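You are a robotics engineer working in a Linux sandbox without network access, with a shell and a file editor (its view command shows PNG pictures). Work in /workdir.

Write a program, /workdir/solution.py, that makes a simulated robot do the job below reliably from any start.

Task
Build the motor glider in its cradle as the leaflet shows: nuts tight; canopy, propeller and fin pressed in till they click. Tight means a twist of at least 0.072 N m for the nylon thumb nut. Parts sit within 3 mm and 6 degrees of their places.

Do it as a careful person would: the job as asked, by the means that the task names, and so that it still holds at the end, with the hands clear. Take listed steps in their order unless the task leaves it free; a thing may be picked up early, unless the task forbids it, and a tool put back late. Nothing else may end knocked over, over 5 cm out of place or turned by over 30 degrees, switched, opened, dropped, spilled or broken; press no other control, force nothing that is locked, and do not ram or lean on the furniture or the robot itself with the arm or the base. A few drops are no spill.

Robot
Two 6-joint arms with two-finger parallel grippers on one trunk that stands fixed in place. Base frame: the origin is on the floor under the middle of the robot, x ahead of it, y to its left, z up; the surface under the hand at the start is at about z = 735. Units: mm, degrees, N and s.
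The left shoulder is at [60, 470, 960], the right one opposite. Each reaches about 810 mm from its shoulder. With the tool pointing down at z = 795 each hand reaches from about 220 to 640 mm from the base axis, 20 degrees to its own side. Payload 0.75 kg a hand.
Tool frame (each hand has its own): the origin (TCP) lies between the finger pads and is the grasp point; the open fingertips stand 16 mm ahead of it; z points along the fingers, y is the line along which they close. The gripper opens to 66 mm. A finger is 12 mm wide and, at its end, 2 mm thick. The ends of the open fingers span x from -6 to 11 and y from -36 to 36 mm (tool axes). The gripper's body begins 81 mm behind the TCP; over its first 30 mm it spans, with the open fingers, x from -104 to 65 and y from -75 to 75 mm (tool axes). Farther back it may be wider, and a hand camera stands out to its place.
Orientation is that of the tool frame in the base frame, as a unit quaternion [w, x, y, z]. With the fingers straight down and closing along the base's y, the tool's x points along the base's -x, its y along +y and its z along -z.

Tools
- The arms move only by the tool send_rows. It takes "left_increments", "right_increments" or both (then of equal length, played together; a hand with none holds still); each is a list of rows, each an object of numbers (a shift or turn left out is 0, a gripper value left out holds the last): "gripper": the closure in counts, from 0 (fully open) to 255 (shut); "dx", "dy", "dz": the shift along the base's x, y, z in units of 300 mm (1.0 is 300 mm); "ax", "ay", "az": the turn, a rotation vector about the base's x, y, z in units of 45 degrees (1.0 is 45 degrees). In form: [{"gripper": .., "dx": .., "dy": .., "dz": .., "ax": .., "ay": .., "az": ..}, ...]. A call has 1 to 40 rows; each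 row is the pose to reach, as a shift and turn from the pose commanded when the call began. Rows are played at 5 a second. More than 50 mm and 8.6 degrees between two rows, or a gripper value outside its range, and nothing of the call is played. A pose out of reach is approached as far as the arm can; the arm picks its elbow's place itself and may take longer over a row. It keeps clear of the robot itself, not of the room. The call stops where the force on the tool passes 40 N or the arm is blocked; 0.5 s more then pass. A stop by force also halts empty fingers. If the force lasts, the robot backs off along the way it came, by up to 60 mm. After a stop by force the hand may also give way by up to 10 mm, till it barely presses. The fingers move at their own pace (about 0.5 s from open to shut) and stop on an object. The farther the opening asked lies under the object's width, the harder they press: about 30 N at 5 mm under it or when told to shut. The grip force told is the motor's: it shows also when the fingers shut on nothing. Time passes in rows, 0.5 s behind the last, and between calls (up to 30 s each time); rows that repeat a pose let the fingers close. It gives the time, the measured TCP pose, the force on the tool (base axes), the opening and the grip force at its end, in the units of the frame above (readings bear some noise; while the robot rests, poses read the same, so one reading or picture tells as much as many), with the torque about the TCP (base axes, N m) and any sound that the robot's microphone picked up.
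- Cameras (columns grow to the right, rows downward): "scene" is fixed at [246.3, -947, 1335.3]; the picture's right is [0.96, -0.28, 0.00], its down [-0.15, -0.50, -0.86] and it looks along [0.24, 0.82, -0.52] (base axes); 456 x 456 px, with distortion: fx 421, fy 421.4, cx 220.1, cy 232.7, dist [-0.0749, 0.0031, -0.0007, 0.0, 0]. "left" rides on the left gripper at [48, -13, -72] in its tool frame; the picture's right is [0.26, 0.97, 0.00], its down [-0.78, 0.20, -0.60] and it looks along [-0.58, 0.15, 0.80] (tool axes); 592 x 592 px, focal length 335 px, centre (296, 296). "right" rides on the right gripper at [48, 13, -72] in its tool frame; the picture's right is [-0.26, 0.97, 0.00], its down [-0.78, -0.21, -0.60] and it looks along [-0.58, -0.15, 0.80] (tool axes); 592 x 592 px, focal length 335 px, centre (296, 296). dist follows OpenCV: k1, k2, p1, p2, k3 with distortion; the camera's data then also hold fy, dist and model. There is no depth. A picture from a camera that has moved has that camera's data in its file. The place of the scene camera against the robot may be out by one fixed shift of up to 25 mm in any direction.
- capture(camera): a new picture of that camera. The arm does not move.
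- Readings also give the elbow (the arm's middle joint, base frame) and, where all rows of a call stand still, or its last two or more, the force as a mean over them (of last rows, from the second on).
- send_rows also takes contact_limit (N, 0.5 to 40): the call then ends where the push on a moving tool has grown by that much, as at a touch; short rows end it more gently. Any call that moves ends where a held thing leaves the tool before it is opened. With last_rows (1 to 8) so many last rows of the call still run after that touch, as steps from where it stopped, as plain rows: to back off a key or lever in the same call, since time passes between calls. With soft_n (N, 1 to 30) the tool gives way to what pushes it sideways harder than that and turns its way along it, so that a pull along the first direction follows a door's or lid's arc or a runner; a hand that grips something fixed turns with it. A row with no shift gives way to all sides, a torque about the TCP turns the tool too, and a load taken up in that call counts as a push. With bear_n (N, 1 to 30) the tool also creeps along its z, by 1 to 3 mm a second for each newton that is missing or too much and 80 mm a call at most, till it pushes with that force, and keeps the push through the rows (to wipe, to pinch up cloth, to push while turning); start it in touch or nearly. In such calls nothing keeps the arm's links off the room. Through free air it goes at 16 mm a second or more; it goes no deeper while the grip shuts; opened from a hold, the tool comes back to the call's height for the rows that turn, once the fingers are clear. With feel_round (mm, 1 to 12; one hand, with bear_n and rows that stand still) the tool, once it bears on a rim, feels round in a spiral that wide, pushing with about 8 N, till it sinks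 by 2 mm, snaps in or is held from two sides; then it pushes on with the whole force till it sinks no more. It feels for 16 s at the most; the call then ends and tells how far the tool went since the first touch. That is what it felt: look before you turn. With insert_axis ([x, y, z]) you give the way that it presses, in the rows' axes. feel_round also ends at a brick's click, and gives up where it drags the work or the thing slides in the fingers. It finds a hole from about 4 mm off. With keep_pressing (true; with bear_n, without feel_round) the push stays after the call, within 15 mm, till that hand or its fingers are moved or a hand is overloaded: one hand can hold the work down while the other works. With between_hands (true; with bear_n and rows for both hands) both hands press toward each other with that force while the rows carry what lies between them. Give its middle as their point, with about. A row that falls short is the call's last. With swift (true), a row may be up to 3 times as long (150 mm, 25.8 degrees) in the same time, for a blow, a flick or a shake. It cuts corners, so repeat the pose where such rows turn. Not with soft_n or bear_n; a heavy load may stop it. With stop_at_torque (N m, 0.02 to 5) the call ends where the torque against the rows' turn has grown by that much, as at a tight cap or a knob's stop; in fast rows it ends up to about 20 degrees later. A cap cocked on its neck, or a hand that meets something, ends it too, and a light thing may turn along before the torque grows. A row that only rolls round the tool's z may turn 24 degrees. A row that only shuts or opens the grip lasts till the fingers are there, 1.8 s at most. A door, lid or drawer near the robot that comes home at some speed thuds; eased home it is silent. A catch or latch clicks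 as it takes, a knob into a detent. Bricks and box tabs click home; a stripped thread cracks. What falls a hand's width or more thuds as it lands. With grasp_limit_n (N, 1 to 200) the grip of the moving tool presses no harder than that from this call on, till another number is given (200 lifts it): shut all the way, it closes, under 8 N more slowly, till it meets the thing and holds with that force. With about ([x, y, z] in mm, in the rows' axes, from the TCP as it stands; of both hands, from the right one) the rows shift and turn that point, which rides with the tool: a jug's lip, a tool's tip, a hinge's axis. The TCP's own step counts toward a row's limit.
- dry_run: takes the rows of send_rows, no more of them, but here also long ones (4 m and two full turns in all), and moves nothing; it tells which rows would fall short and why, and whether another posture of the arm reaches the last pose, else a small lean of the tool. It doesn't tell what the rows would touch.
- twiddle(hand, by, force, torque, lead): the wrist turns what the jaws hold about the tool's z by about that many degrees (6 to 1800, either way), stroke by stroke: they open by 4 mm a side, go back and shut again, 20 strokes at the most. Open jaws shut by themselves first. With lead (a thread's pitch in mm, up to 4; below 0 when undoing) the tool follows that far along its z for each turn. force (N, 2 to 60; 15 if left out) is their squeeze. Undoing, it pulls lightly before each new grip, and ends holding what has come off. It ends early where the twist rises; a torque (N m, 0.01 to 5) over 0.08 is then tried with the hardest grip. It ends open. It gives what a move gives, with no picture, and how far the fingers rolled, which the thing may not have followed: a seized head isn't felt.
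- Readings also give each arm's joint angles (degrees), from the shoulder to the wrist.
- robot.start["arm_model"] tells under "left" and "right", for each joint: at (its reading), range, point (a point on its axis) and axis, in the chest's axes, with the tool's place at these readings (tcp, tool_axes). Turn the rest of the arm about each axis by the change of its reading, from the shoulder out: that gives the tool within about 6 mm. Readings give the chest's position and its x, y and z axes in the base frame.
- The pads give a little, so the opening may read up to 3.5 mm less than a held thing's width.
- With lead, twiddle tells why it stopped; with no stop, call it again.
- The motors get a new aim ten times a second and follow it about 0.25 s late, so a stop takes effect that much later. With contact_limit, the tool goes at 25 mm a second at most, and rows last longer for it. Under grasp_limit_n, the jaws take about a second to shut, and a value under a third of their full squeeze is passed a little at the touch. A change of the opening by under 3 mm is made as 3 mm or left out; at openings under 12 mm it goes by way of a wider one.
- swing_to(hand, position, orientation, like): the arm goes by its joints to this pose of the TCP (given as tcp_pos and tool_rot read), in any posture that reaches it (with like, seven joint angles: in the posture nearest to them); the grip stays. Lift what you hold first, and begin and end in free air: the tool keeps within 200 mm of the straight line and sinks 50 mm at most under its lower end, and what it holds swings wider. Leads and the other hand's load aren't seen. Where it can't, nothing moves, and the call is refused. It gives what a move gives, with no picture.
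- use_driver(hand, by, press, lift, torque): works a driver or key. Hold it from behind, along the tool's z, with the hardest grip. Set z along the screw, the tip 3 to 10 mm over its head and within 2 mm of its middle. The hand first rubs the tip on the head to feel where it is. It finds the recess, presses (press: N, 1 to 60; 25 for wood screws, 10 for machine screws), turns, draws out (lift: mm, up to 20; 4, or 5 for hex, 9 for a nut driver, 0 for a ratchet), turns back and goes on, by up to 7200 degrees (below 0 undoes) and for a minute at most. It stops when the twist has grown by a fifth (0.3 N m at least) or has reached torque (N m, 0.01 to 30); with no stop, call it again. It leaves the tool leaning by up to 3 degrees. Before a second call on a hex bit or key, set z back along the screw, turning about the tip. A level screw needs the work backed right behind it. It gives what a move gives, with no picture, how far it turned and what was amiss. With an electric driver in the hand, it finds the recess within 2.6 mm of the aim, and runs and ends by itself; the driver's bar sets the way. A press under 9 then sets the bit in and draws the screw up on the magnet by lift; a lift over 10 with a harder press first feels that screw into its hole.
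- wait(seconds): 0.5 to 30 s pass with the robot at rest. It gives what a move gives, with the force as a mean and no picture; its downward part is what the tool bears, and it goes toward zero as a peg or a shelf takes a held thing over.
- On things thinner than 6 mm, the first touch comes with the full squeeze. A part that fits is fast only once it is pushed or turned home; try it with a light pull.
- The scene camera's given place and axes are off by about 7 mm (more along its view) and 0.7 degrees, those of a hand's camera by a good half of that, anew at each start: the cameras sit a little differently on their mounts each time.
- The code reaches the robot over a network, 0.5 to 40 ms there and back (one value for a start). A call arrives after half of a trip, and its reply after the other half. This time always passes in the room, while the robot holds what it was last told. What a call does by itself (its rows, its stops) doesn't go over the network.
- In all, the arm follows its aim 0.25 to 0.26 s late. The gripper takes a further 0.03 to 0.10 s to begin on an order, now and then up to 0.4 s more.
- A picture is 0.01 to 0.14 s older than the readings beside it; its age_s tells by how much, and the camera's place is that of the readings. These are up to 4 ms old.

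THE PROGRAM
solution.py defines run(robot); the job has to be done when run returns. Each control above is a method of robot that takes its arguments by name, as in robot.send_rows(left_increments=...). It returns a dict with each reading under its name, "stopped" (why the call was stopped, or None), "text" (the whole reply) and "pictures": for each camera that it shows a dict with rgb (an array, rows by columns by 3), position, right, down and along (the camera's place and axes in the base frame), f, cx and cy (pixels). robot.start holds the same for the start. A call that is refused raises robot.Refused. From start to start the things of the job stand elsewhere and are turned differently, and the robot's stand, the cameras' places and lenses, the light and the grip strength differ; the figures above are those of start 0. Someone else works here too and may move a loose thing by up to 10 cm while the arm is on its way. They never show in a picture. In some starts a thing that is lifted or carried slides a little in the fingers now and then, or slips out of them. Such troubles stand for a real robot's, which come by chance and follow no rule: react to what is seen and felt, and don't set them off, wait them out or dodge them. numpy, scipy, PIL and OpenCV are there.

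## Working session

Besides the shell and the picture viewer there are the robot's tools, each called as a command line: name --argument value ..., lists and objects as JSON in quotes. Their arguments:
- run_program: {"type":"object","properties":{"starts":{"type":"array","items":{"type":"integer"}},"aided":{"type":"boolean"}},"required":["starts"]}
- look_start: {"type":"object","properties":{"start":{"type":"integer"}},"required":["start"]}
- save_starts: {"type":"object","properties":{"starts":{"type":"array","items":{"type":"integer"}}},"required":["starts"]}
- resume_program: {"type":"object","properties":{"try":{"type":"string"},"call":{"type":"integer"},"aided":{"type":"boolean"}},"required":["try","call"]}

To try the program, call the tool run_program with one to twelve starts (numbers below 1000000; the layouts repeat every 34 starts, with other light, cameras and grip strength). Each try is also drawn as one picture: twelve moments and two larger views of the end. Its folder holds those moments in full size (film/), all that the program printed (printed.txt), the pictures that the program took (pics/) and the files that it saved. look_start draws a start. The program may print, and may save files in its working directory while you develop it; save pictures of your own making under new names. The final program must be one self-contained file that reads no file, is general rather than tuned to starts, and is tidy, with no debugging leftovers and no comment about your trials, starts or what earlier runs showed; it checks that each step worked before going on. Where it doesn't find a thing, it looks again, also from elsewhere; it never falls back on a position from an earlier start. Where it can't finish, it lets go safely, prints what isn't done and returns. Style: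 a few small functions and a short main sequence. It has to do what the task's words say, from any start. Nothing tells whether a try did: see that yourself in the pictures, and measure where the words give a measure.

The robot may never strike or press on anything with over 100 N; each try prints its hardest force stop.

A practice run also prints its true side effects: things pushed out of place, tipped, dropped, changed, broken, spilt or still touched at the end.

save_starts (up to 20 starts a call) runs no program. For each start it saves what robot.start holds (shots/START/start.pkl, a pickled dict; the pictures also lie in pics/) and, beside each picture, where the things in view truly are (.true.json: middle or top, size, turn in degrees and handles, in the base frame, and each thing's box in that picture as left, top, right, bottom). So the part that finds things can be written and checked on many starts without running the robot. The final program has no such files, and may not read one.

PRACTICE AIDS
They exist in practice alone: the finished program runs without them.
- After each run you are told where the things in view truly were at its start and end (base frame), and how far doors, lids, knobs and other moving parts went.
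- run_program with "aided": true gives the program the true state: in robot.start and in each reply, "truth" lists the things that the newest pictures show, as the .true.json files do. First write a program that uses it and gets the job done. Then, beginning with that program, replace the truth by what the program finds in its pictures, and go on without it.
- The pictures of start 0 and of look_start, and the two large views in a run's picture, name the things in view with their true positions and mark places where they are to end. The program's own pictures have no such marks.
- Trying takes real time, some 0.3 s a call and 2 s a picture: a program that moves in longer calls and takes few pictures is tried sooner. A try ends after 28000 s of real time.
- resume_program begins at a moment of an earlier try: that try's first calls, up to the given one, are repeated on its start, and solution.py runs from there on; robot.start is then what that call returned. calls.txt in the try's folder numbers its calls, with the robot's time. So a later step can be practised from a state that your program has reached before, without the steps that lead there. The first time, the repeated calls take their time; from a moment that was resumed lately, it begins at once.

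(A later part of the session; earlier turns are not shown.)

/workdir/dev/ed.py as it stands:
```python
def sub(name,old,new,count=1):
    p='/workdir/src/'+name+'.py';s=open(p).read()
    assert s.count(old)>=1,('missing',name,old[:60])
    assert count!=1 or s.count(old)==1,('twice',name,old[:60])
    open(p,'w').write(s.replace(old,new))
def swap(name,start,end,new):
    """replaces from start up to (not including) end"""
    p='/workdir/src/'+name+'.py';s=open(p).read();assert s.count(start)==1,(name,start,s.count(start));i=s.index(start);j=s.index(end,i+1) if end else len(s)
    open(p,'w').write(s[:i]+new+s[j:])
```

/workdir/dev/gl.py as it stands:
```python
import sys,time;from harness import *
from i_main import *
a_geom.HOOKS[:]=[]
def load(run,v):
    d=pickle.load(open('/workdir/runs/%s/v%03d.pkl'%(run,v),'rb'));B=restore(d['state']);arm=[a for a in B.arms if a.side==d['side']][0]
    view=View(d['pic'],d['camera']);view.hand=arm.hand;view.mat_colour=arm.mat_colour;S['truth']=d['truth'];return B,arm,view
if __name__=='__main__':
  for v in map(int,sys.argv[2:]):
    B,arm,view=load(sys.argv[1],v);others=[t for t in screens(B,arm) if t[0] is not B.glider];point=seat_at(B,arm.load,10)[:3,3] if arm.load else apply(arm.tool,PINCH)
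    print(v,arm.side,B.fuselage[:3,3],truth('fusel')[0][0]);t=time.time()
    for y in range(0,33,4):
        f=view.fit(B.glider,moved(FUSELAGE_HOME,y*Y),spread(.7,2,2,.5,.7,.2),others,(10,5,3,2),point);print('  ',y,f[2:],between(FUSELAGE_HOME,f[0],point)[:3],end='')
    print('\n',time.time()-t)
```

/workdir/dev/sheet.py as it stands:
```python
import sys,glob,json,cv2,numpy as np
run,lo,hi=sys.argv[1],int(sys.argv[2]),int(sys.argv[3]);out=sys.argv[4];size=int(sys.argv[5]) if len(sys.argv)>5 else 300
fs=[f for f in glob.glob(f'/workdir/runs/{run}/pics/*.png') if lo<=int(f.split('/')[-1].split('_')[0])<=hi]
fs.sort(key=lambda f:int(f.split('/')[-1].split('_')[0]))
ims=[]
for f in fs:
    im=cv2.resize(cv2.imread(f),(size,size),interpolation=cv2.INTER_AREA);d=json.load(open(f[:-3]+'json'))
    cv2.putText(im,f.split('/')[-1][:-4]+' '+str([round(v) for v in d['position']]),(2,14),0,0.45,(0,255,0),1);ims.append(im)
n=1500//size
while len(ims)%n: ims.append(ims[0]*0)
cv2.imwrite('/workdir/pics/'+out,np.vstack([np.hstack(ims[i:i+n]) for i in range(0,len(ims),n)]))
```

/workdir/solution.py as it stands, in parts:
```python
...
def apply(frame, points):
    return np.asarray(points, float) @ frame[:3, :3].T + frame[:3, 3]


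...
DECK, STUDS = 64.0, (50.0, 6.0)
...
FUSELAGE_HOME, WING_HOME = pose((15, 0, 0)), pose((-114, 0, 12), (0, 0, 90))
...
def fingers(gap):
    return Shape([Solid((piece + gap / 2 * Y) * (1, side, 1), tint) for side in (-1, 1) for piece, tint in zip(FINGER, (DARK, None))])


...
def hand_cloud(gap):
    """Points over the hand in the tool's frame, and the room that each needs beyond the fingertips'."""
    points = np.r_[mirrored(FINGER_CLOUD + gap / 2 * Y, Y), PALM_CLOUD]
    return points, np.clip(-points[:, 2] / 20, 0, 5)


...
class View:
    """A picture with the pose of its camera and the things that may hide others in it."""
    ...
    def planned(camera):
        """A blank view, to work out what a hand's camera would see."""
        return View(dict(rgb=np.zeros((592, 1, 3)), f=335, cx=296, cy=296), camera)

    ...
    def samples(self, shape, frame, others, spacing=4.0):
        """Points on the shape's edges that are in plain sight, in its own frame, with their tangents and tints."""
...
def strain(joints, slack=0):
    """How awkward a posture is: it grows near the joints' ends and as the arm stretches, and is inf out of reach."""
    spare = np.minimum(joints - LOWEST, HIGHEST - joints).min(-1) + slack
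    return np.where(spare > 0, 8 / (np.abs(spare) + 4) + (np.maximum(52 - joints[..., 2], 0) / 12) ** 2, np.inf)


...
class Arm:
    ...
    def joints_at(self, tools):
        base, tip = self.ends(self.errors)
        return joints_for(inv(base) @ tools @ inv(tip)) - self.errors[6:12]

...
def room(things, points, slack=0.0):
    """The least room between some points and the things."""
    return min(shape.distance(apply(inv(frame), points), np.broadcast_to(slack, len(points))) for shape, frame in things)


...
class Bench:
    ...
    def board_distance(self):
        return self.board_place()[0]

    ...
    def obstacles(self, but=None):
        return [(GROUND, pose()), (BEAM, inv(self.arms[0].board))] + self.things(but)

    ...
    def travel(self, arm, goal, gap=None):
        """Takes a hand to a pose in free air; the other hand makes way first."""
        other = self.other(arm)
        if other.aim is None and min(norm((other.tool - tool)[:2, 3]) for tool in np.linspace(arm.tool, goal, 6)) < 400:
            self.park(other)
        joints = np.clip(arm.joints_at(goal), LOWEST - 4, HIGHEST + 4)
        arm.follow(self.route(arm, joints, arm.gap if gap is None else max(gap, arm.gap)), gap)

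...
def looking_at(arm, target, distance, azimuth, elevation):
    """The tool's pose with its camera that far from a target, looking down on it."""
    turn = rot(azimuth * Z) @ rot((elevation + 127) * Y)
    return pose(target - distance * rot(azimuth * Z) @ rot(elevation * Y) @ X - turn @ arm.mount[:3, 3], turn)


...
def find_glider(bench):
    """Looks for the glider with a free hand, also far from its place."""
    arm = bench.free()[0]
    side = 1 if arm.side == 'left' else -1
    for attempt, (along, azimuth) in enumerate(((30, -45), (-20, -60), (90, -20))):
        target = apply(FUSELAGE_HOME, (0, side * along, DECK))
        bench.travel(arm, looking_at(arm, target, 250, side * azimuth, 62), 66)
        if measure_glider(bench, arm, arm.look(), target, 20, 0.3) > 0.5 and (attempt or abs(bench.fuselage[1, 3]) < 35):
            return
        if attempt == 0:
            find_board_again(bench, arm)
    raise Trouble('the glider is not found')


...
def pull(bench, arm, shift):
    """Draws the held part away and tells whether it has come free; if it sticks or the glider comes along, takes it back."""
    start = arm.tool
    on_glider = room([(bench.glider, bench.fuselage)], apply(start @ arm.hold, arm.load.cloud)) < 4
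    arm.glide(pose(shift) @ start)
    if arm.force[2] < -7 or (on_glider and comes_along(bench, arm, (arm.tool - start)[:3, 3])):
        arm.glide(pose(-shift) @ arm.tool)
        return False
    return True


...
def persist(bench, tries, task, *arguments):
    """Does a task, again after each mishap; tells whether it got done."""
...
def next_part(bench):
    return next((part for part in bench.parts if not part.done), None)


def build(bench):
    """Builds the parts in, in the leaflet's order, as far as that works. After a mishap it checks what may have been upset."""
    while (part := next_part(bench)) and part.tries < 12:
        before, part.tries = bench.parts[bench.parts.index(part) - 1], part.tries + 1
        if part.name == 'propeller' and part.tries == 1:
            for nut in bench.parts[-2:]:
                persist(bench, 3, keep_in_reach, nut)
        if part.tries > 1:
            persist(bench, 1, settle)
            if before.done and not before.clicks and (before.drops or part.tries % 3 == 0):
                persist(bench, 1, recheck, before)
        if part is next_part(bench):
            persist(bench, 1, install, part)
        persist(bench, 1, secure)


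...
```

View /workdir/pics/a.png

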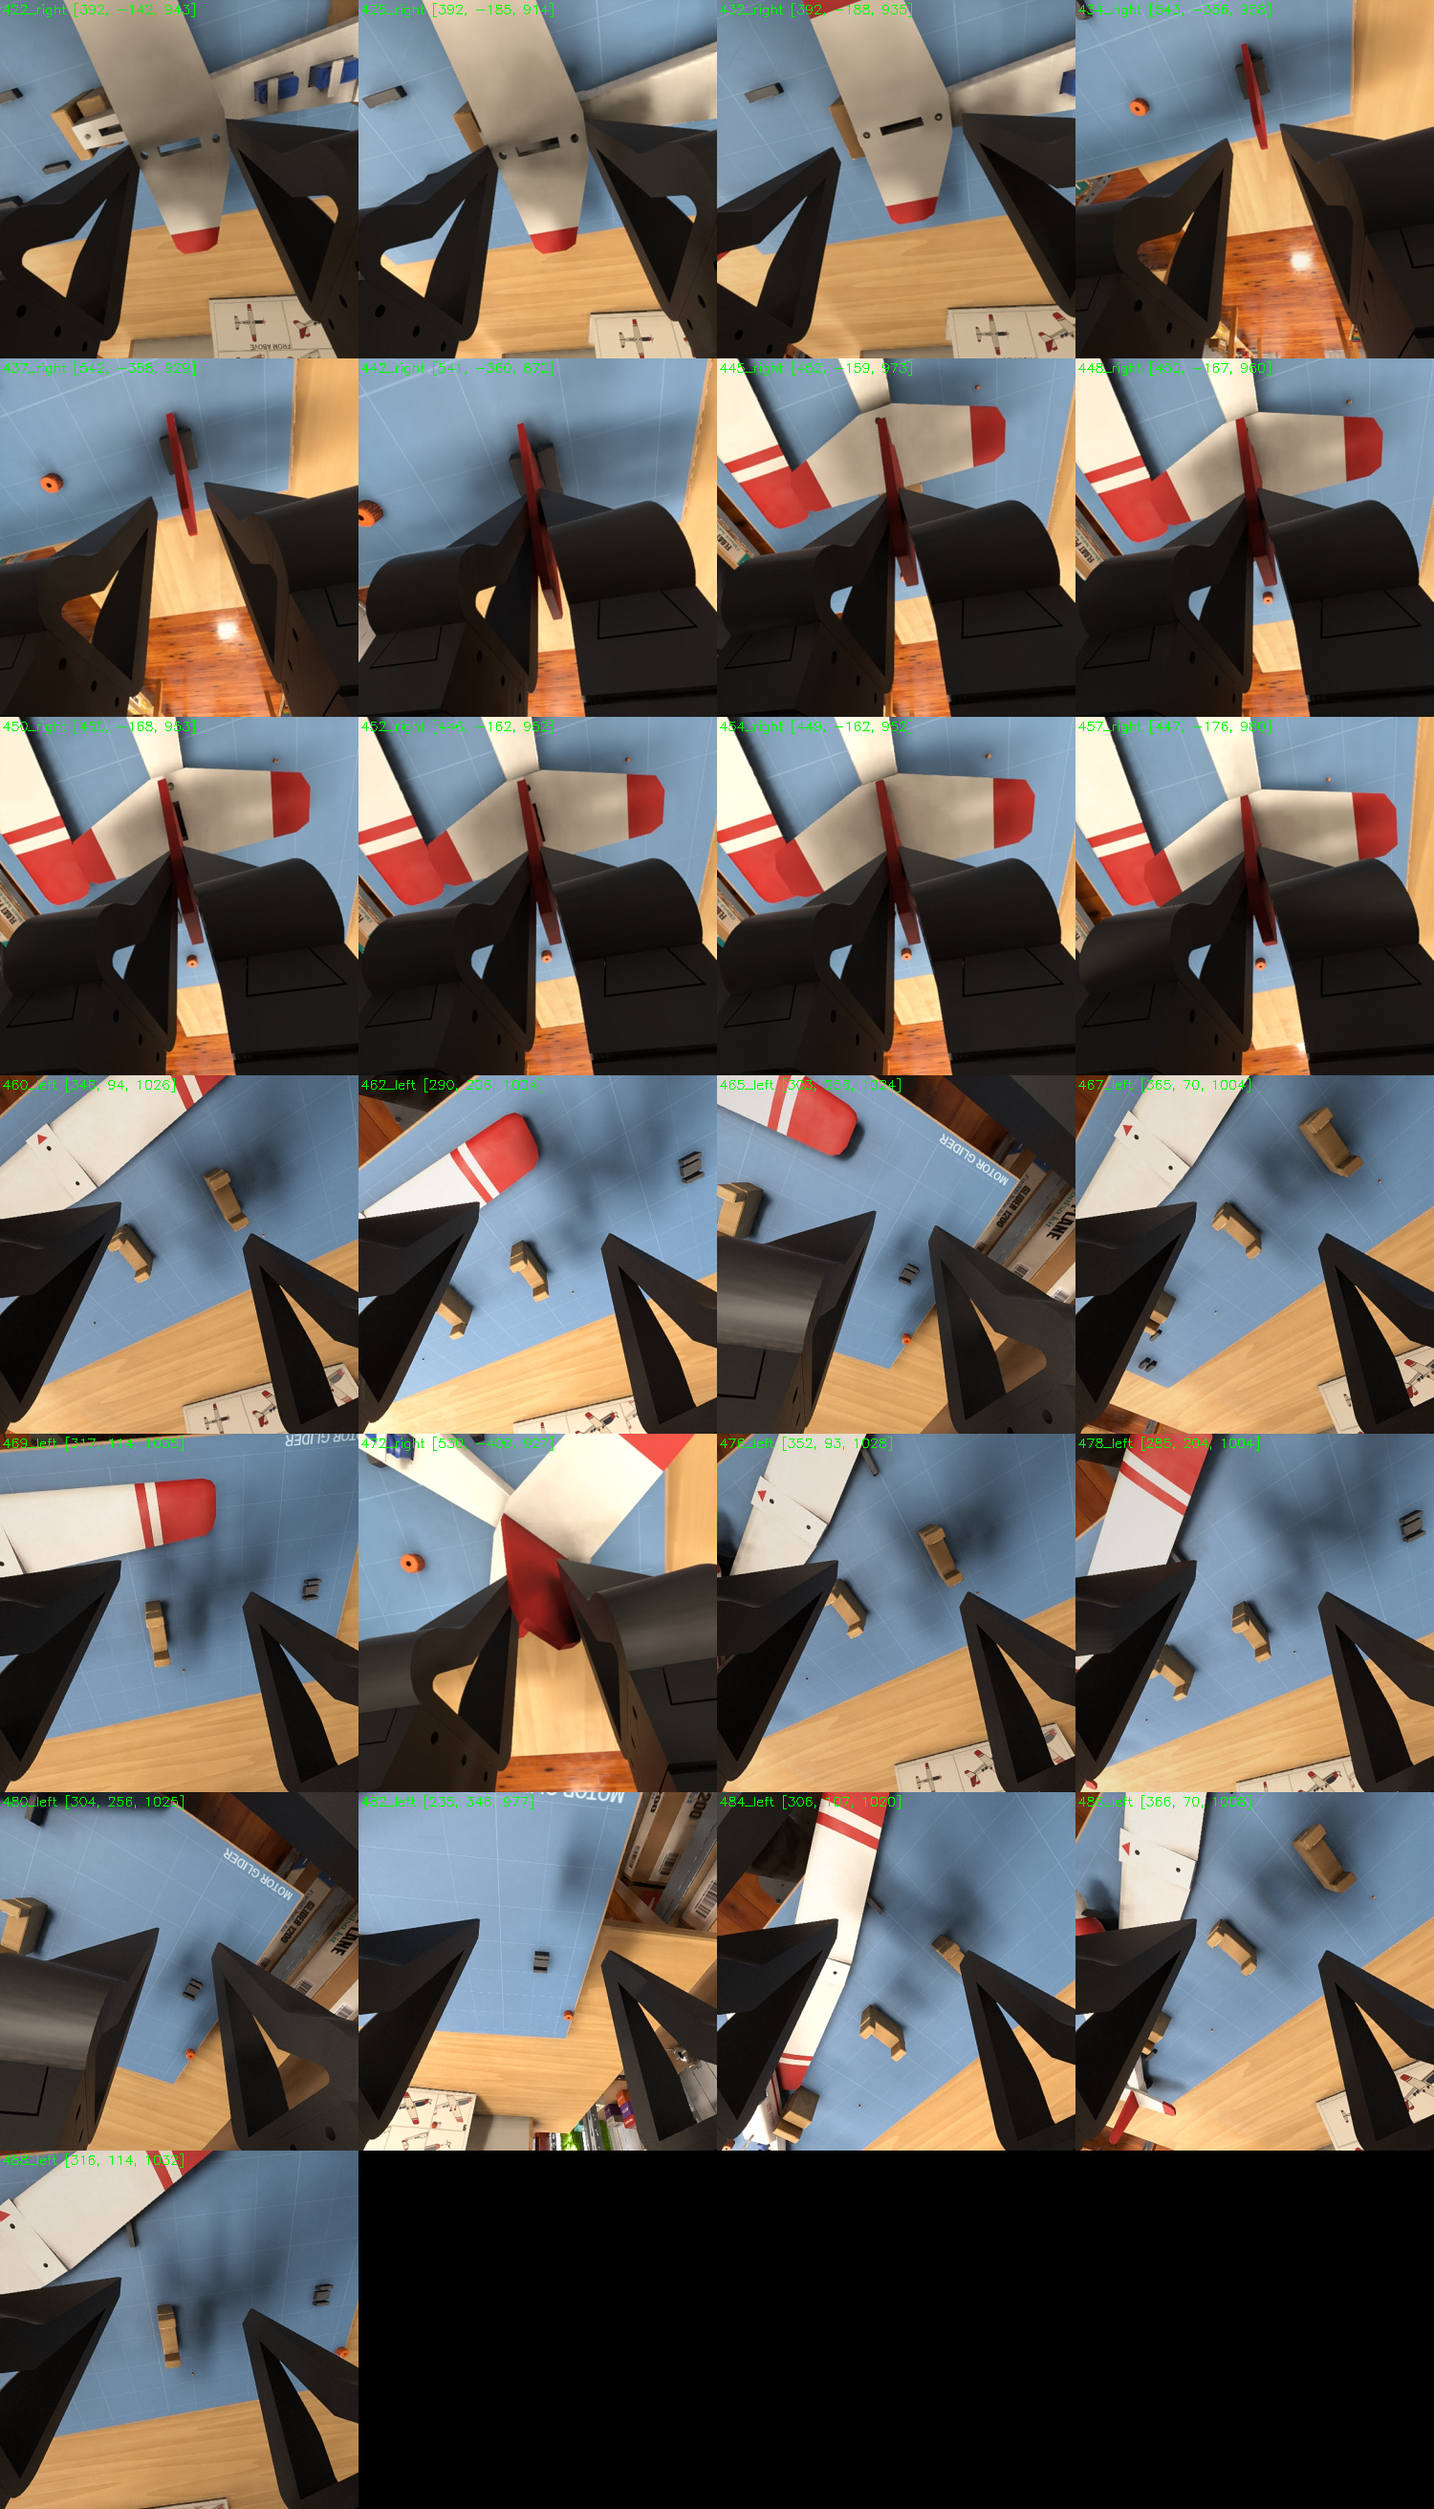

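View /workdir/pics/b.png

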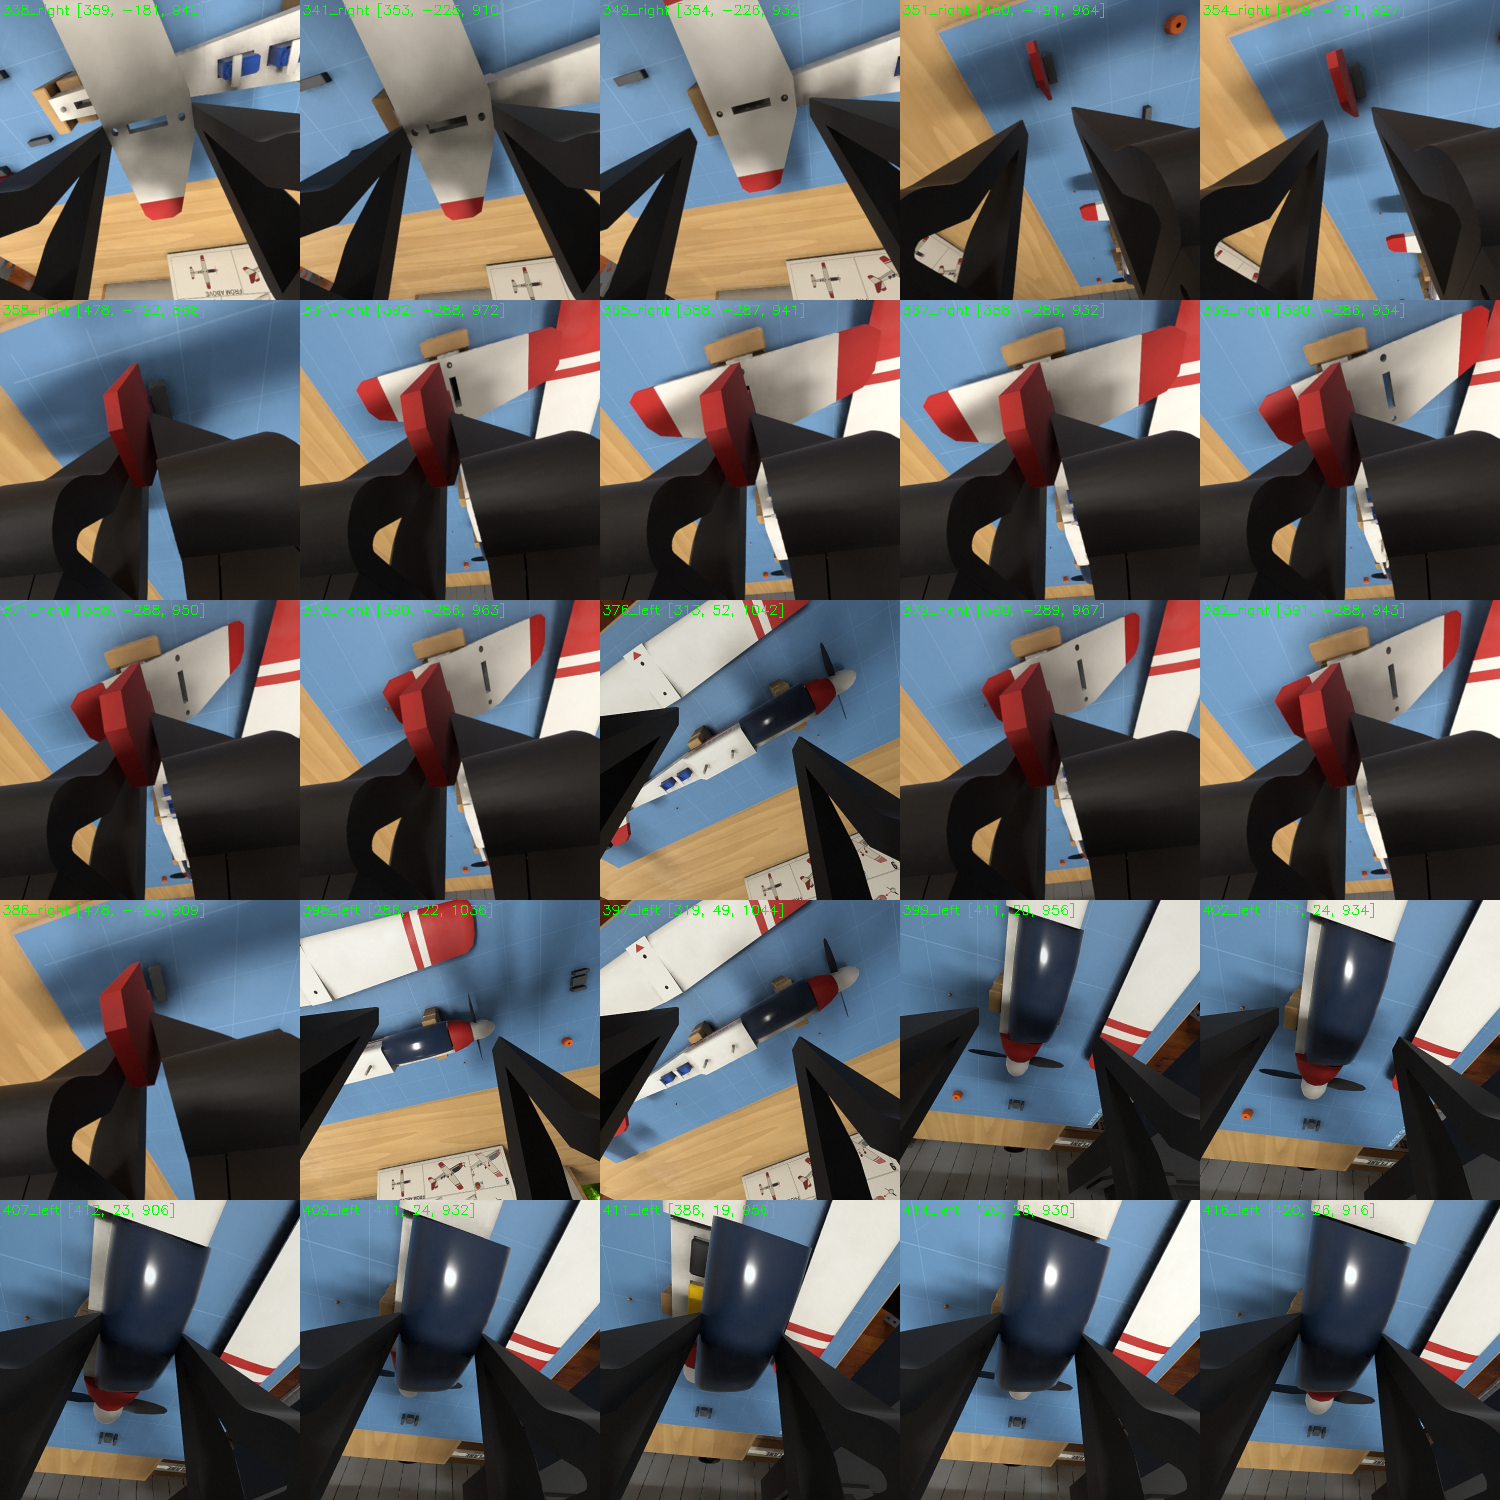

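```bash
cd /workdir/runs; python - <<'E'
import json,glob
for run,lo,hi in (('060_start315',95,330),):
    for f in sorted(glob.glob(run+'/pics/*.json'),key=lambda f:int(f.split('/')[-1].split('_')[0])):
        n=int(f.split('/')[-1].split('_')[0])
        if lo<=n<=hi: d=json.load(open(f)); print(f.split('/')[-1][:-5][:5], [round(v) for v in d['position']],end='; ')
E
echo; sed -n 120,293p ../src/d_arm.py
```

```text
096_r [344, -388, 1029]; 099_l [488, 262, 999]; 101_l [367, 417, 1019]; 104_r [562, -330, 992]; 106_l [525, 292, 1010]; 109_r [254, -44, 999]; 112_l [513, 192, 1002]; 115_l [242, 53, 1016]; 117_r [496, -304, 999]; 121_r [509, -205, 998]; 124_l [347, 91, 1025]; 127_l [589, 515, 875]; 130_l [588, 510, 844]; 136_l [588, 510, 828]; 139_l [522, 329, 894]; 151_l [523, 416, 819]; 155_l [523, 403, 784]; 160_l [517, 400, 768]; 164_l [395, 137, 956]; 167_l [418, 140, 925]; 169_l [420, 140, 912]; 174_l [417, 140, 934]; 177_l [550, 410, 900]; 180_l [552, 415, 860]; 185_l [550, 415, 845]; 190_l [453, 41, 948]; 193_l [453, 41, 926]; 198_l [454, 41, 919]; 200_l [452, 43, 924]; 202_l [452, 42, 950]; 205_l [454, 46, 928]; 207_l [454, 45, 916]; 212_l [452, 46, 931]; 215_r [395, -399, 902]; 219_r [398, -401, 869]; 223_r [395, -400, 849]; 229_r [484, -48, 940]; 232_r [476, -49, 922]; 234_r [477, -49, 912]; 240_r [476, -52, 925]; 242_r [330, -413, 925]; 244_r [326, -421, 875]; 249_r [326, -419, 852]; 253_r [484, -87, 938]; 256_r [478, -85, 922]; 258_r [479, -82, 912]; 263_r [478, -84, 927]; 268_l [475, 228, 906]; 270_l [477, 232, 876]; 275_l [478, 229, 848]; 278_l [424, 65, 961]; 281_l [453, 69, 937]; 284_l [452, 69, 921]; 292_l [561, 95, 895]; 296_l [563, 97, 865]; 301_l [563, 96, 851]; 305_l [320, 278, 893]; 315_l [410, 443, 896]; 318_l [403, 441, 860]; 323_l [405, 440, 840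]; 326_l [410, 360, 898]; 328_r [422, -367, 872]; 
        """Points over the hand and what it holds, in the tool's frame."""
        return np.r_[hand_cloud(gap)[0][::3], np.zeros((0, 3)) if self.load is None else apply(self.hold, self.load.cloud)]

    @property
    def parked(self):
        return norm(self.joints - self.rest) < 6

    @property
    def board(self):
        """The board's pose in the robot's base frame."""
        return inv(self.ends(self.errors)[0] @ pose(-self.shoulder))

    def board_moved(self, shift, roughness=1.0):
        """Allows for a move of the board that is known only roughly."""
        levers = np.zeros((24, 3))
        levers[:2, :2], levers[:3, 2], levers[5, 2] = np.eye(2), np.radians(np.cross(Z, self.ends(self.errors)[0][:3, 3])), 1
        self.errors[:3] -= shift
        self.error_doubt = self.error_doubt + levers @ spread(*roughness * np.array([20, 15, 3])) @ levers.T

    # ------------------------------------------------------------ seeing

    def capture(self):
        reply = self.robot.capture(camera=self.side)
        self.listen(reply)
        return reply['pictures'][self.side]

    def camera_at(self, errors):
        return self.tool_at(self.joints, errors) @ self.mount

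    def look(self, picture=None, landmarks=None):
        """Takes a picture, and improves the arm's calibration by what it shows of the board."""
        picture = picture or self.capture()
        kept = np.r_[np.ones(18), np.full(6, 0.97 * np.exp(-norm(self.joints - self.looked_from) / 40))]
        self.errors, self.error_doubt, self.looked_from = kept * self.errors, np.outer(kept, kept) * self.error_doubt, self.joints
        self.error_doubt[18:, 18:] += (1 - kept[-1] ** 2) * SCATTER
        view, change = View(picture, self.camera_at(self.errors)), slopes(self.camera_at, self.errors)
        doubt = change @ self.error_doubt @ change.T + SCATTER
        if landmarks and (np.diag(doubt)[:3].max() > 7 ** 2 or np.diag(doubt)[3:].max() > 1.5 ** 2):
            doubt = view.find_board(landmarks, doubt, (fingers(self.gap - 6), self.tool))
        weight = view.fit_grid(doubt) if doubt is not None and self.mounted else None
        self.located = weight is not None
        if self.located:
            self.mat_colour = np.median(np.log(view.rgb[view.board_mask()] + 8), 0)
            self.calibrate(view.camera, inv(weight) + SCATTER / 100)
        view.camera, view.hand, view.mat_colour = self.camera_at(self.errors), self.hand, self.mat_colour
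        return view

    def calibrate(self, camera, doubt):
        """Fits the errors to a pose that the camera is measured to have."""
        before = self.errors
        for _ in range(3):
            change = slopes(self.camera_at, self.errors)
            gain = self.error_doubt @ change.T @ inv(change @ self.error_doubt @ change.T + doubt)
            self.errors = before + gain @ (between(self.camera_at(self.errors), camera) + change @ (self.errors - before))
        self.error_doubt = self.error_doubt - gain @ change @ self.error_doubt
        self.error_doubt = (self.error_doubt + self.error_doubt.T) / 2

    def find_fingers(self, picture):
        """Measures where the camera sits on the hand, from the fingers' outlines in this picture and the earlier ones."""
        view, shape, shifts = View(picture, self.nominal_mount), fingers(self.gap), corners(*3 * [np.linspace(-18, 18, 25)])
        scores, frames = view.contrasts(shape, pose(), shifts), [self.nominal_mount @ inv(self.mount)]
        self.finger_views.append((view, shape))
        for _ in range(10):
            shift = shifts[scores.argmax()]
            scores[norm(shifts - shift, axis=1) < 3] = 0
            frames.append(view.fit(shape, pose(shift), spread(4, 4, 4, 0.4, 0.4, 0.4), reaches=(6, 4, 2))[0])
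        ratings = np.mean([[quality(view.fit(shape, frame, spread(*6 * [0.05]), reaches=[2])) for frame in frames]
                           for view, shape in self.finger_views], 0)
        best = frames[ratings.argmax()]
        note('fingers', ratings[0], ratings.max(), between(pose(), best))  #DEV
        if ratings.max() > 0.7:
            if norm(between(frames[0], best)[:3]) > 2:
                self.error_doubt = ERROR_DOUBT.copy()
            self.mount, self.mounted = inv(best) @ self.nominal_mount, True

    # ------------------------------------------------------------ moving

    def holds(self):
        least = self.width / 4 if self.load.foam else self.width - 4.5
        return self.squeeze > 1 and least < self.gap < self.width + 3

    def rows(self, steps, gap=None, **options):
        """Sends shifts and turns from the pose last commanded, and gives the reason if the call was stopped."""
        rows = as_rows(steps)
        for row, opening in zip(rows, () if gap is None else np.broadcast_to(gap, len(rows))):
            row['gripper'] = int(np.clip((66.2 - opening) / 0.2612, 0, 255)) if opening else 255
        try:
            reply = self.read(self.robot.send_rows(**{self.side + '_increments': rows}, **options))
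        except self.robot.Refused as refusal:
            raise Trouble(str(refusal)) from None
        if self.aim is not None:
            self.aim = tool_for(self.joints) if reply['stopped'] else moved(self.aim, steps[-1])
        return reply['stopped'] or ''

    def step(self, steps, gap=None, **options):
        """Plays rows to their end. Foam that gives in the grip is reported as lost; then the rest is sent again."""
        start = tool_for(self.joints) if self.aim is None else self.aim
        stopped = self.rows(steps, gap, **options)
        if 'left the tool' in stopped and (self.load is None or self.holds()):
            rest, row = np.array([between(tool_for(self.joints), moved(start, step)) for step in steps]), int(re.search(r'\d+', stopped)[0])
            done = min(range(max(row - 3, 1), row + 1), key=lambda index: norm(rest[index - 1]))
            if done < len(rest):
                self.step(rest[done:], gap)
        elif stopped and 'reach' not in stopped and 'short' not in stopped:
            raise Trouble(stopped)

    def send(self, aims, gap=None, touching=False):
        """Sends joint angles. In free air the arm is taken to be where it was last sent; in touch its aim is kept track of."""
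        start = tool_for(self.joints) if self.aim is None else self.aim
        self.aim = start if touching else None
        self.step([between(start, tool_for(aim)) for aim in aims], gap)

    def play(self, path, gap=None):
        """Goes through joint angles from where the arm is now, a little ahead of them to overcome friction."""
        lead = STICTION * np.tanh(np.diff(np.vstack([self.joints, path]), axis=0) / 0.1)
        self.send(np.vstack([path + lead, path[-1] + lead[-1], path[-1]]), gap)

    def follow(self, path, gap=None):
        """Goes along a path of any length through free air."""
        path = subdivided([self.joints, *path])
        while len(path):
            turns = [norm(rotvec(tool_for(joints) @ inv(tool_for(self.joints)))) for joints in path[:36]]
            count = int(np.sum(np.maximum.accumulate(turns) < 150))
            self.play(path[:count], gap)
            path = path[count:]
            path = subdivided([self.joints, *path], 40, 8) if len(path) else path

    def glide(self, goal, gap=None):
        """Goes to a tool pose near by on a straight line."""
        start, change = self.tool, between(self.tool, goal)
        count = int(max(norm(change[:3]) / 10, norm(change[3:]) / 5)) + 1
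        path = self.joints_at(np.array([moved(start, change * share) for share in np.linspace(0, 1, count + 1)[1:]]))
        path[:, 2] = np.maximum(path[:, 2], 17)
        self.play(path, gap)

    def close_in(self, goal, straight, way=Z, pause=0):
        """Backs off and comes to a pose, on a straight line for the last stretch, and pauses for some rows to come to rest.

        The joints always arrive from the same side, so friction shifts them alike each time and a repeat makes up for it.
        """
        axes = self.ends(self.errors)[0][:3, :3]
        step, way = (between(self.tool, goal).reshape(2, 3) @ axes).ravel(), way @ axes
        aside = rot(self.joints[0] * Z) @ (-9, 8, 14) + 8 * (way - way[2] * Z)
        clear, top = max(straight + step[:3] @ way, 0) * way, step + np.r_[straight * way + aside, 0, 0, 0]
        start = np.r_[clear, 0, 0, 0]
        count = int(max(norm((top - start)[:3]) / 20, norm(top[3:]) / 4)) + 2
        rows = [start] * (1 + int(norm(clear) / 10)) if clear.any() else []
        rows = [row * (index + 1) / len(rows) for index, row in enumerate(rows)] + [*np.linspace(start, top, count)[1:], top, top]
        rows += [top - np.r_[share * aside, 0, 0, 0] for share in (0.3, 0.55, 0.8)]
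        slow = min(straight, 18)
        heights = np.r_[np.arange(straight, slow, -7), np.linspace(slow, 0, int(slow / 3) + 2), np.zeros(pause)]
        self.step(rows + [step + np.r_[height * way, 0, 0, 0] for height in heights])

    def miss(self, goal, point):
        """How far a point that rides with the tool is from its mark at the goal, and how far the tool is turned."""
        return between(goal, self.tool, point)

    def pushing(self, tool, force, point):
        """The joint angles to aim for so that the tool, if it is held up at a pose, pushes with a force at a point."""
        joints = self.joints_at(tool)
        return joints + np.degrees(slopes(self.tool_at, joints, point)[:3].T @ force) / STIFFNESS

    def push(self, goal, force, point, rows=4):
        start, end = self.joints if self.aim is None else joints_for(self.aim), self.pushing(goal, force, point)
        count = max(rows, len(subdivided([start, end], 25, 5)))
        self.send([*np.linspace(start, end, count + 1)[1:], end], touching=True)

    def relax(self):
        """Takes back whatever the arm aims beyond where it is."""
        if self.aim is not None:
            self.send(subdivided([joints_for(self.aim), self.joints], 15, 3))

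    def grip(self, gap, force=200):
        self.step([np.zeros(6)], gap, grasp_limit_n=force)
```

```bash
cd /workdir/runs; python - <<'E'
import json,glob
for run,lo,hi in (('060_start315',328,600),('060_start316',600,900)):
    for f in sorted(glob.glob(run+'/pics/*.json'),key=lambda f:int(f.split('/')[-1].split('_')[0])):
        n=int(f.split('/')[-1].split('_')[0])
        if lo<=n<=hi: d=json.load(open(f)); print(f.split('/')[-1][:-5][:5], [round(v) for v in d['position']],end='; ')
    print('\n')
E
python ../dev/sheet.py 060_start315 340 420 a.png 250
```

```text
328_r [422, -367, 872]; 336_l [413, 292, 874]; 338_l [414, 279, 874]; 352_l [405, 438, 881]; 362_l [353, 86, 1028]; 364_l [410, 444, 896]; 367_l [401, 441, 858]; 371_l [400, 438, 838]; 374_l [410, 354, 894]; 376_r [427, -363, 879]; 384_l [412, 286, 873]; 387_l [413, 274, 871]; 389_l [416, 271, 878]; 391_l [414, 291, 874]; 393_l [414, 316, 908]; 397_l [413, 274, 880]; 400_l [414, 263, 879]; 411_r [416, -290, 899]; 414_r [416, -288, 867]; 420_r [417, -288, 840]; 424_r [407, -132, 934]; 427_r [403, -179, 903]; 435_r [404, -179, 924]; 438_r [555, -345, 956]; 441_r [550, -348, 925]; 445_r [551, -350, 862]; 448_r [463, -148, 967]; 451_r [458, -146, 935]; 453_r [459, -146, 927]; 455_r [459, -146, 923]; 464_r [324, -8, 901]; 467_r [314, -7, 859]; 471_r [316, -7, 845]; 474_r [449, 20, 976]; 477_r [449, 16, 944]; 479_r [447, 14, 928]; 481_r [448, 14, 926]; 487_r [449, 14, 937]; 491_l [318, 282, 894]; 493_l [317, 281, 858]; 498_l [318, 278, 844]; 501_l [460, -7, 976]; 504_l [456, -2, 962]; 506_l [456, -3, 949]; 509_l [454, -2, 970]; 511_l [402, 50, 962]; 543_l [357, 83, 1036]; 545_l [283, 194, 1012]; 547_l [376, 65, 1018]; 550_l [327, 99, 1032]; 552_l [395, 59, 960]; 575_l [398, 51, 951]; 592_l [398, 56, 970]; 596_r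 [506, -35, 907]; 600_r [511, -28, 880]; 

626_l [385, 56, 961]; 640_l [386, 61, 959]; 666_l [390, 62, 969]; 668_l [344, 88, 1029]; 670_l [382, 68, 961]; 683_l [347, 89, 1036]; 685_l [468, 352, 877]; 688_l [476, 345, 840]; 692_l [477, 344, 828]; 695_l [377, 21, 960]; 698_r [337, -132, 1032]; 701_l [366, 31, 953]; 704_l [373, 25, 939]; 706_l [372, 26, 925]; 709_l [372, 26, 945]; 711_l [376, 26, 960]; 738_l [382, 29, 951]; 755_l [380, 28, 952]; 758_l [311, 350, 897]; 764_r [320, -295, 894]; 778_l [433, 207, 1012]; 780_r [431, -241, 1010]; 783_l [446, 138, 1004]; 785_l [503, 84, 951]; 792_l [445, 138, 1011]; 794_l [427, 212, 1002]; 796_l [446, 134, 999]; 798_l [500, 81, 922]; 811_l [458, 119, 991]; 
```

View /workdir/pics/a.png

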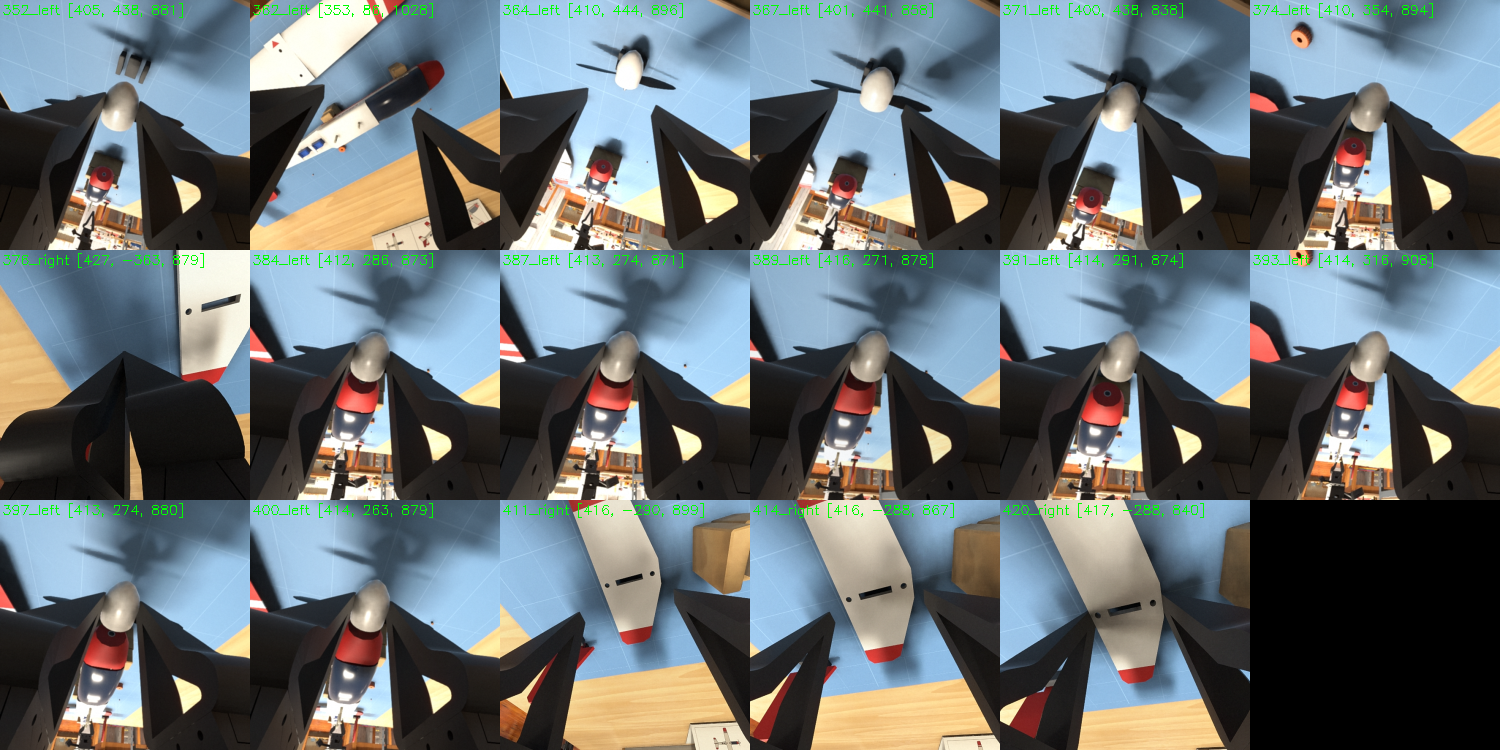

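```bash
cd /workdir; cp -r src src_bak16; cp solution.py solution_060.py; cd dev; python - <<'E'
from ed import *
sub('g_find','''        bench.travel(arm, looking_at(arm, target, 250, side * azimuth, 62), 66)
''','''        tools = [looking_at(arm, target, 250, side * azimuth, elevation) for elevation in (62, 56, 50, 45)]
        bench.travel(arm, next((tool for tool in tools if strain(arm.joints_at(tool)) < 3), tools[-1]), 66)
''')
sub('h_job','''apply(start @ arm.hold, arm.load.cloud)) < 4
''','''apply(start @ arm.hold, arm.load.cloud)) < 15
''')
sub('i_main','''    while (part := next_part(bench)) and part.tries < 12:
''','''    unsettled = 0
    while (part := next_part(bench)) and part.tries < 12 and unsettled < 3:
''')
sub('i_main','''            persist(bench, 1, settle)
            if before.done''','''            unsettled = 0 if persist(bench, 1, settle) else unsettled + 1
            if before.done''')
sub('i_main','''        if part is next_part(bench):
            persist(bench, 1, install, part)
''','''        if part is next_part(bench) and persist(bench, 1, install, part):
            unsettled = 0
''')
E
cat > t29.py <<'E'
from gl import *
import glob
for run in ('059_start300','059_start304','059_start307','059_start311'):
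    vs=sorted(int(f.split('/v')[-1][:-4]) for f in glob.glob(f'/workdir/runs/{run}/v*.pkl'))
    for v in (40,vs[-1]):
        B,arm,view=load(run,v)
        for arm in B.arms:
            side = 1 if arm.side == 'left' else -1
            out=[]
            for along, azimuth in ((30, -45), (-20, -60), (90, -20)):
                target = apply(FUSELAGE_HOME, (0, side * along, DECK))
                tools = [looking_at(arm, target, 250, side * azimuth, e) for e in (62, 56, 50, 45)]
                st=[float(strain(arm.joints_at(t))) for t in tools]
                k=next((i for i,s in enumerate(st) if s<3),3)
                vw=View.planned(tools[k]@arm.mount)
                n=len(vw.samples(B.glider,B.fuselage,[(fingers(66),tools[k])])[0])
                out.append((k,round(st[k],1),int(arm.joints_at(tools[k])[2]),int(room(B.obstacles(),apply(tools[k],hand_cloud(66)[0]))),n))
            print(run,v,int(B.board_distance()),arm.side,out)
E
timeout 100 python t29.py; cd ..; for d in runs/060_* runs/059_* runs/058_* runs/057_*; do echo $d $(stat -c %y $d/solution.py | cut -c12-19) $(stat -c %y $(ls -t $d/pics/*.png | tail -1) | cut -c12-19) $(stat -c %y $(ls -t $d/pics/*.png | head -1) | cut -c12-19) $(stat -c %y $d/film.png | cut -c12-19) $(wc -l < $d/calls.txt); done
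```

```text
059_start300 40 425 left [(0, 0.3, 53, 25, 188), (1, 0.3, 51, 25, 234), (0, 0.2, 70, 25, 106)]
059_start300 40 425 right [(0, 0.3, 58, 25, 143), (0, 2.6, 34, 25, 213), (0, 0.2, 74, 25, 98)]
059_start300 133 561 left [(2, 0.7, 44, 25, 560), (3, 2.2, 35, 25, 505), (1, 0.9, 43, 25, 375)]
059_start300 133 561 right [(2, 0.4, 47, 25, 513), (3, 1.4, 39, 25, 490), (1, 0.5, 46, 25, 357)]
059_start304 40 424 left [(0, 0.2, 73, 25, 177), (0, 0.3, 58, 25, 235), (0, 0.2, 85, 25, 96)]
059_start304 40 424 right [(1, 0.9, 42, 25, 124), (2, 1.6, 38, 25, 212), (0, 0.4, 48, 25, 103)]
059_start304 124 556 left [(1, 1.2, 41, 25, 566), (2, 1.5, 39, 25, 540), (0, 1.4, 39, 25, 373)]
059_start304 124 556 right [(3, 3.4, 31, 25, 454), (3, inf, 11, 25, 461), (2, 2.1, 36, 25, 326)]
059_start307 40 429 left [(1, 0.6, 45, 25, 155), (2, 1.2, 41, 25, 236), (0, 0.3, 50, 25, 105)]
059_start307 40 429 right [(0, 0.2, 71, 25, 123), (0, 0.3, 55, 25, 217), (0, 0.2, 84, 25, 94)]
059_start307 123 502 left [(2, 1.6, 38, 25, 514), (3, 5.7, 25, 25, 488), (1, 1.1, 41, 25, 347)]
059_start307 123 502 right [(0, 0.5, 46, 25, 527), (1, 0.6, 45, 25, 507), (0, 0.2, 65, 25, 349)]
059_start311 40 420 left [(0, 0.3, 54, 25, 171), (1, 0.3, 50, 25, 236), (0, 0.2, 72, 25, 103)]
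059_start311 40 420 right [(0, 0.3, 60, 25, 120), (0, 2.0, 36, 25, 206), (0, 0.2, 76, 25, 102)]
059_start311 151 561 left [(2, 1.2, 41, 25, 522), (3, 3.7, 30, 25, 494), (1, 1.0, 41, 25, 339)]
059_start311 151 561 right [(2, 0.8, 43, 25, 473), (3, 3.0, 32, 25, 448), (1, 0.6, 45, 25, 352)]
runs/060_start312 03:49:11 00:00:00 00:00:00 00:00:00 575
runs/060_start313 03:48:26 00:00:00 00:00:00 00:00:00 485
runs/060_start314 03:48:24 00:00:00 00:00:00 00:00:00 713
runs/060_start315 03:49:57 00:00:00 00:00:00 00:00:00 658
runs/060_start316 03:48:25 00:00:00 00:00:00 00:00:00 749
runs/060_start317 03:49:12 00:00:00 00:00:00 00:00:00 518
runs/060_start318 03:48:24 00:00:00 00:00:00 00:00:00 564
runs/060_start319 03:49:13 00:00:00 00:00:00 00:00:00 506
runs/060_start320 03:49:57 00:00:00 00:00:00 00:00:00 584
runs/060_start321 03:49:08 00:00:00 00:00:00 00:00:00 733
runs/060_start322 03:49:59 00:00:00 00:00:00 00:00:00 1648
runs/060_start323 03:49:57 00:00:00 00:00:00 00:00:00 466
runs/059_start300 02:32:00 00:00:00 00:00:00 00:00:00 577
runs/059_start301 02:33:44 00:00:00 00:00:00 00:00:00 900
runs/059_start302 02:32:54 00:00:00 00:00:00 00:00:00 526
runs/059_start303 02:32:07 00:00:00 00:00:00 00:00:00 856
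runs/059_start304 02:33:41 00:00:00 00:00:00 00:00:00 597
runs/059_start305 02:32:57 00:00:00 00:00:00 00:00:00 669
runs/059_start306 02:32:02 00:00:00 00:00:00 00:00:00 771
runs/059_start307 02:33:49 00:00:00 00:00:00 00:00:00 525
runs/059_start308 02:33:44 00:00:00 00:00:00 00:00:00 728
runs/059_start309 02:32:51 00:00:00 00:00:00 00:00:00 695
runs/059_start310 02:32:04 00:00:00 00:00:00 00:00:00 1004
runs/059_start311 02:32:51 00:00:00 00:00:00 00:00:00 627
runs/058_start277 02:15:29 00:00:00 00:00:00 00:00:00 86
runs/057_start240 01:49:44 00:00:00 00:00:00 00:00:00 324
```

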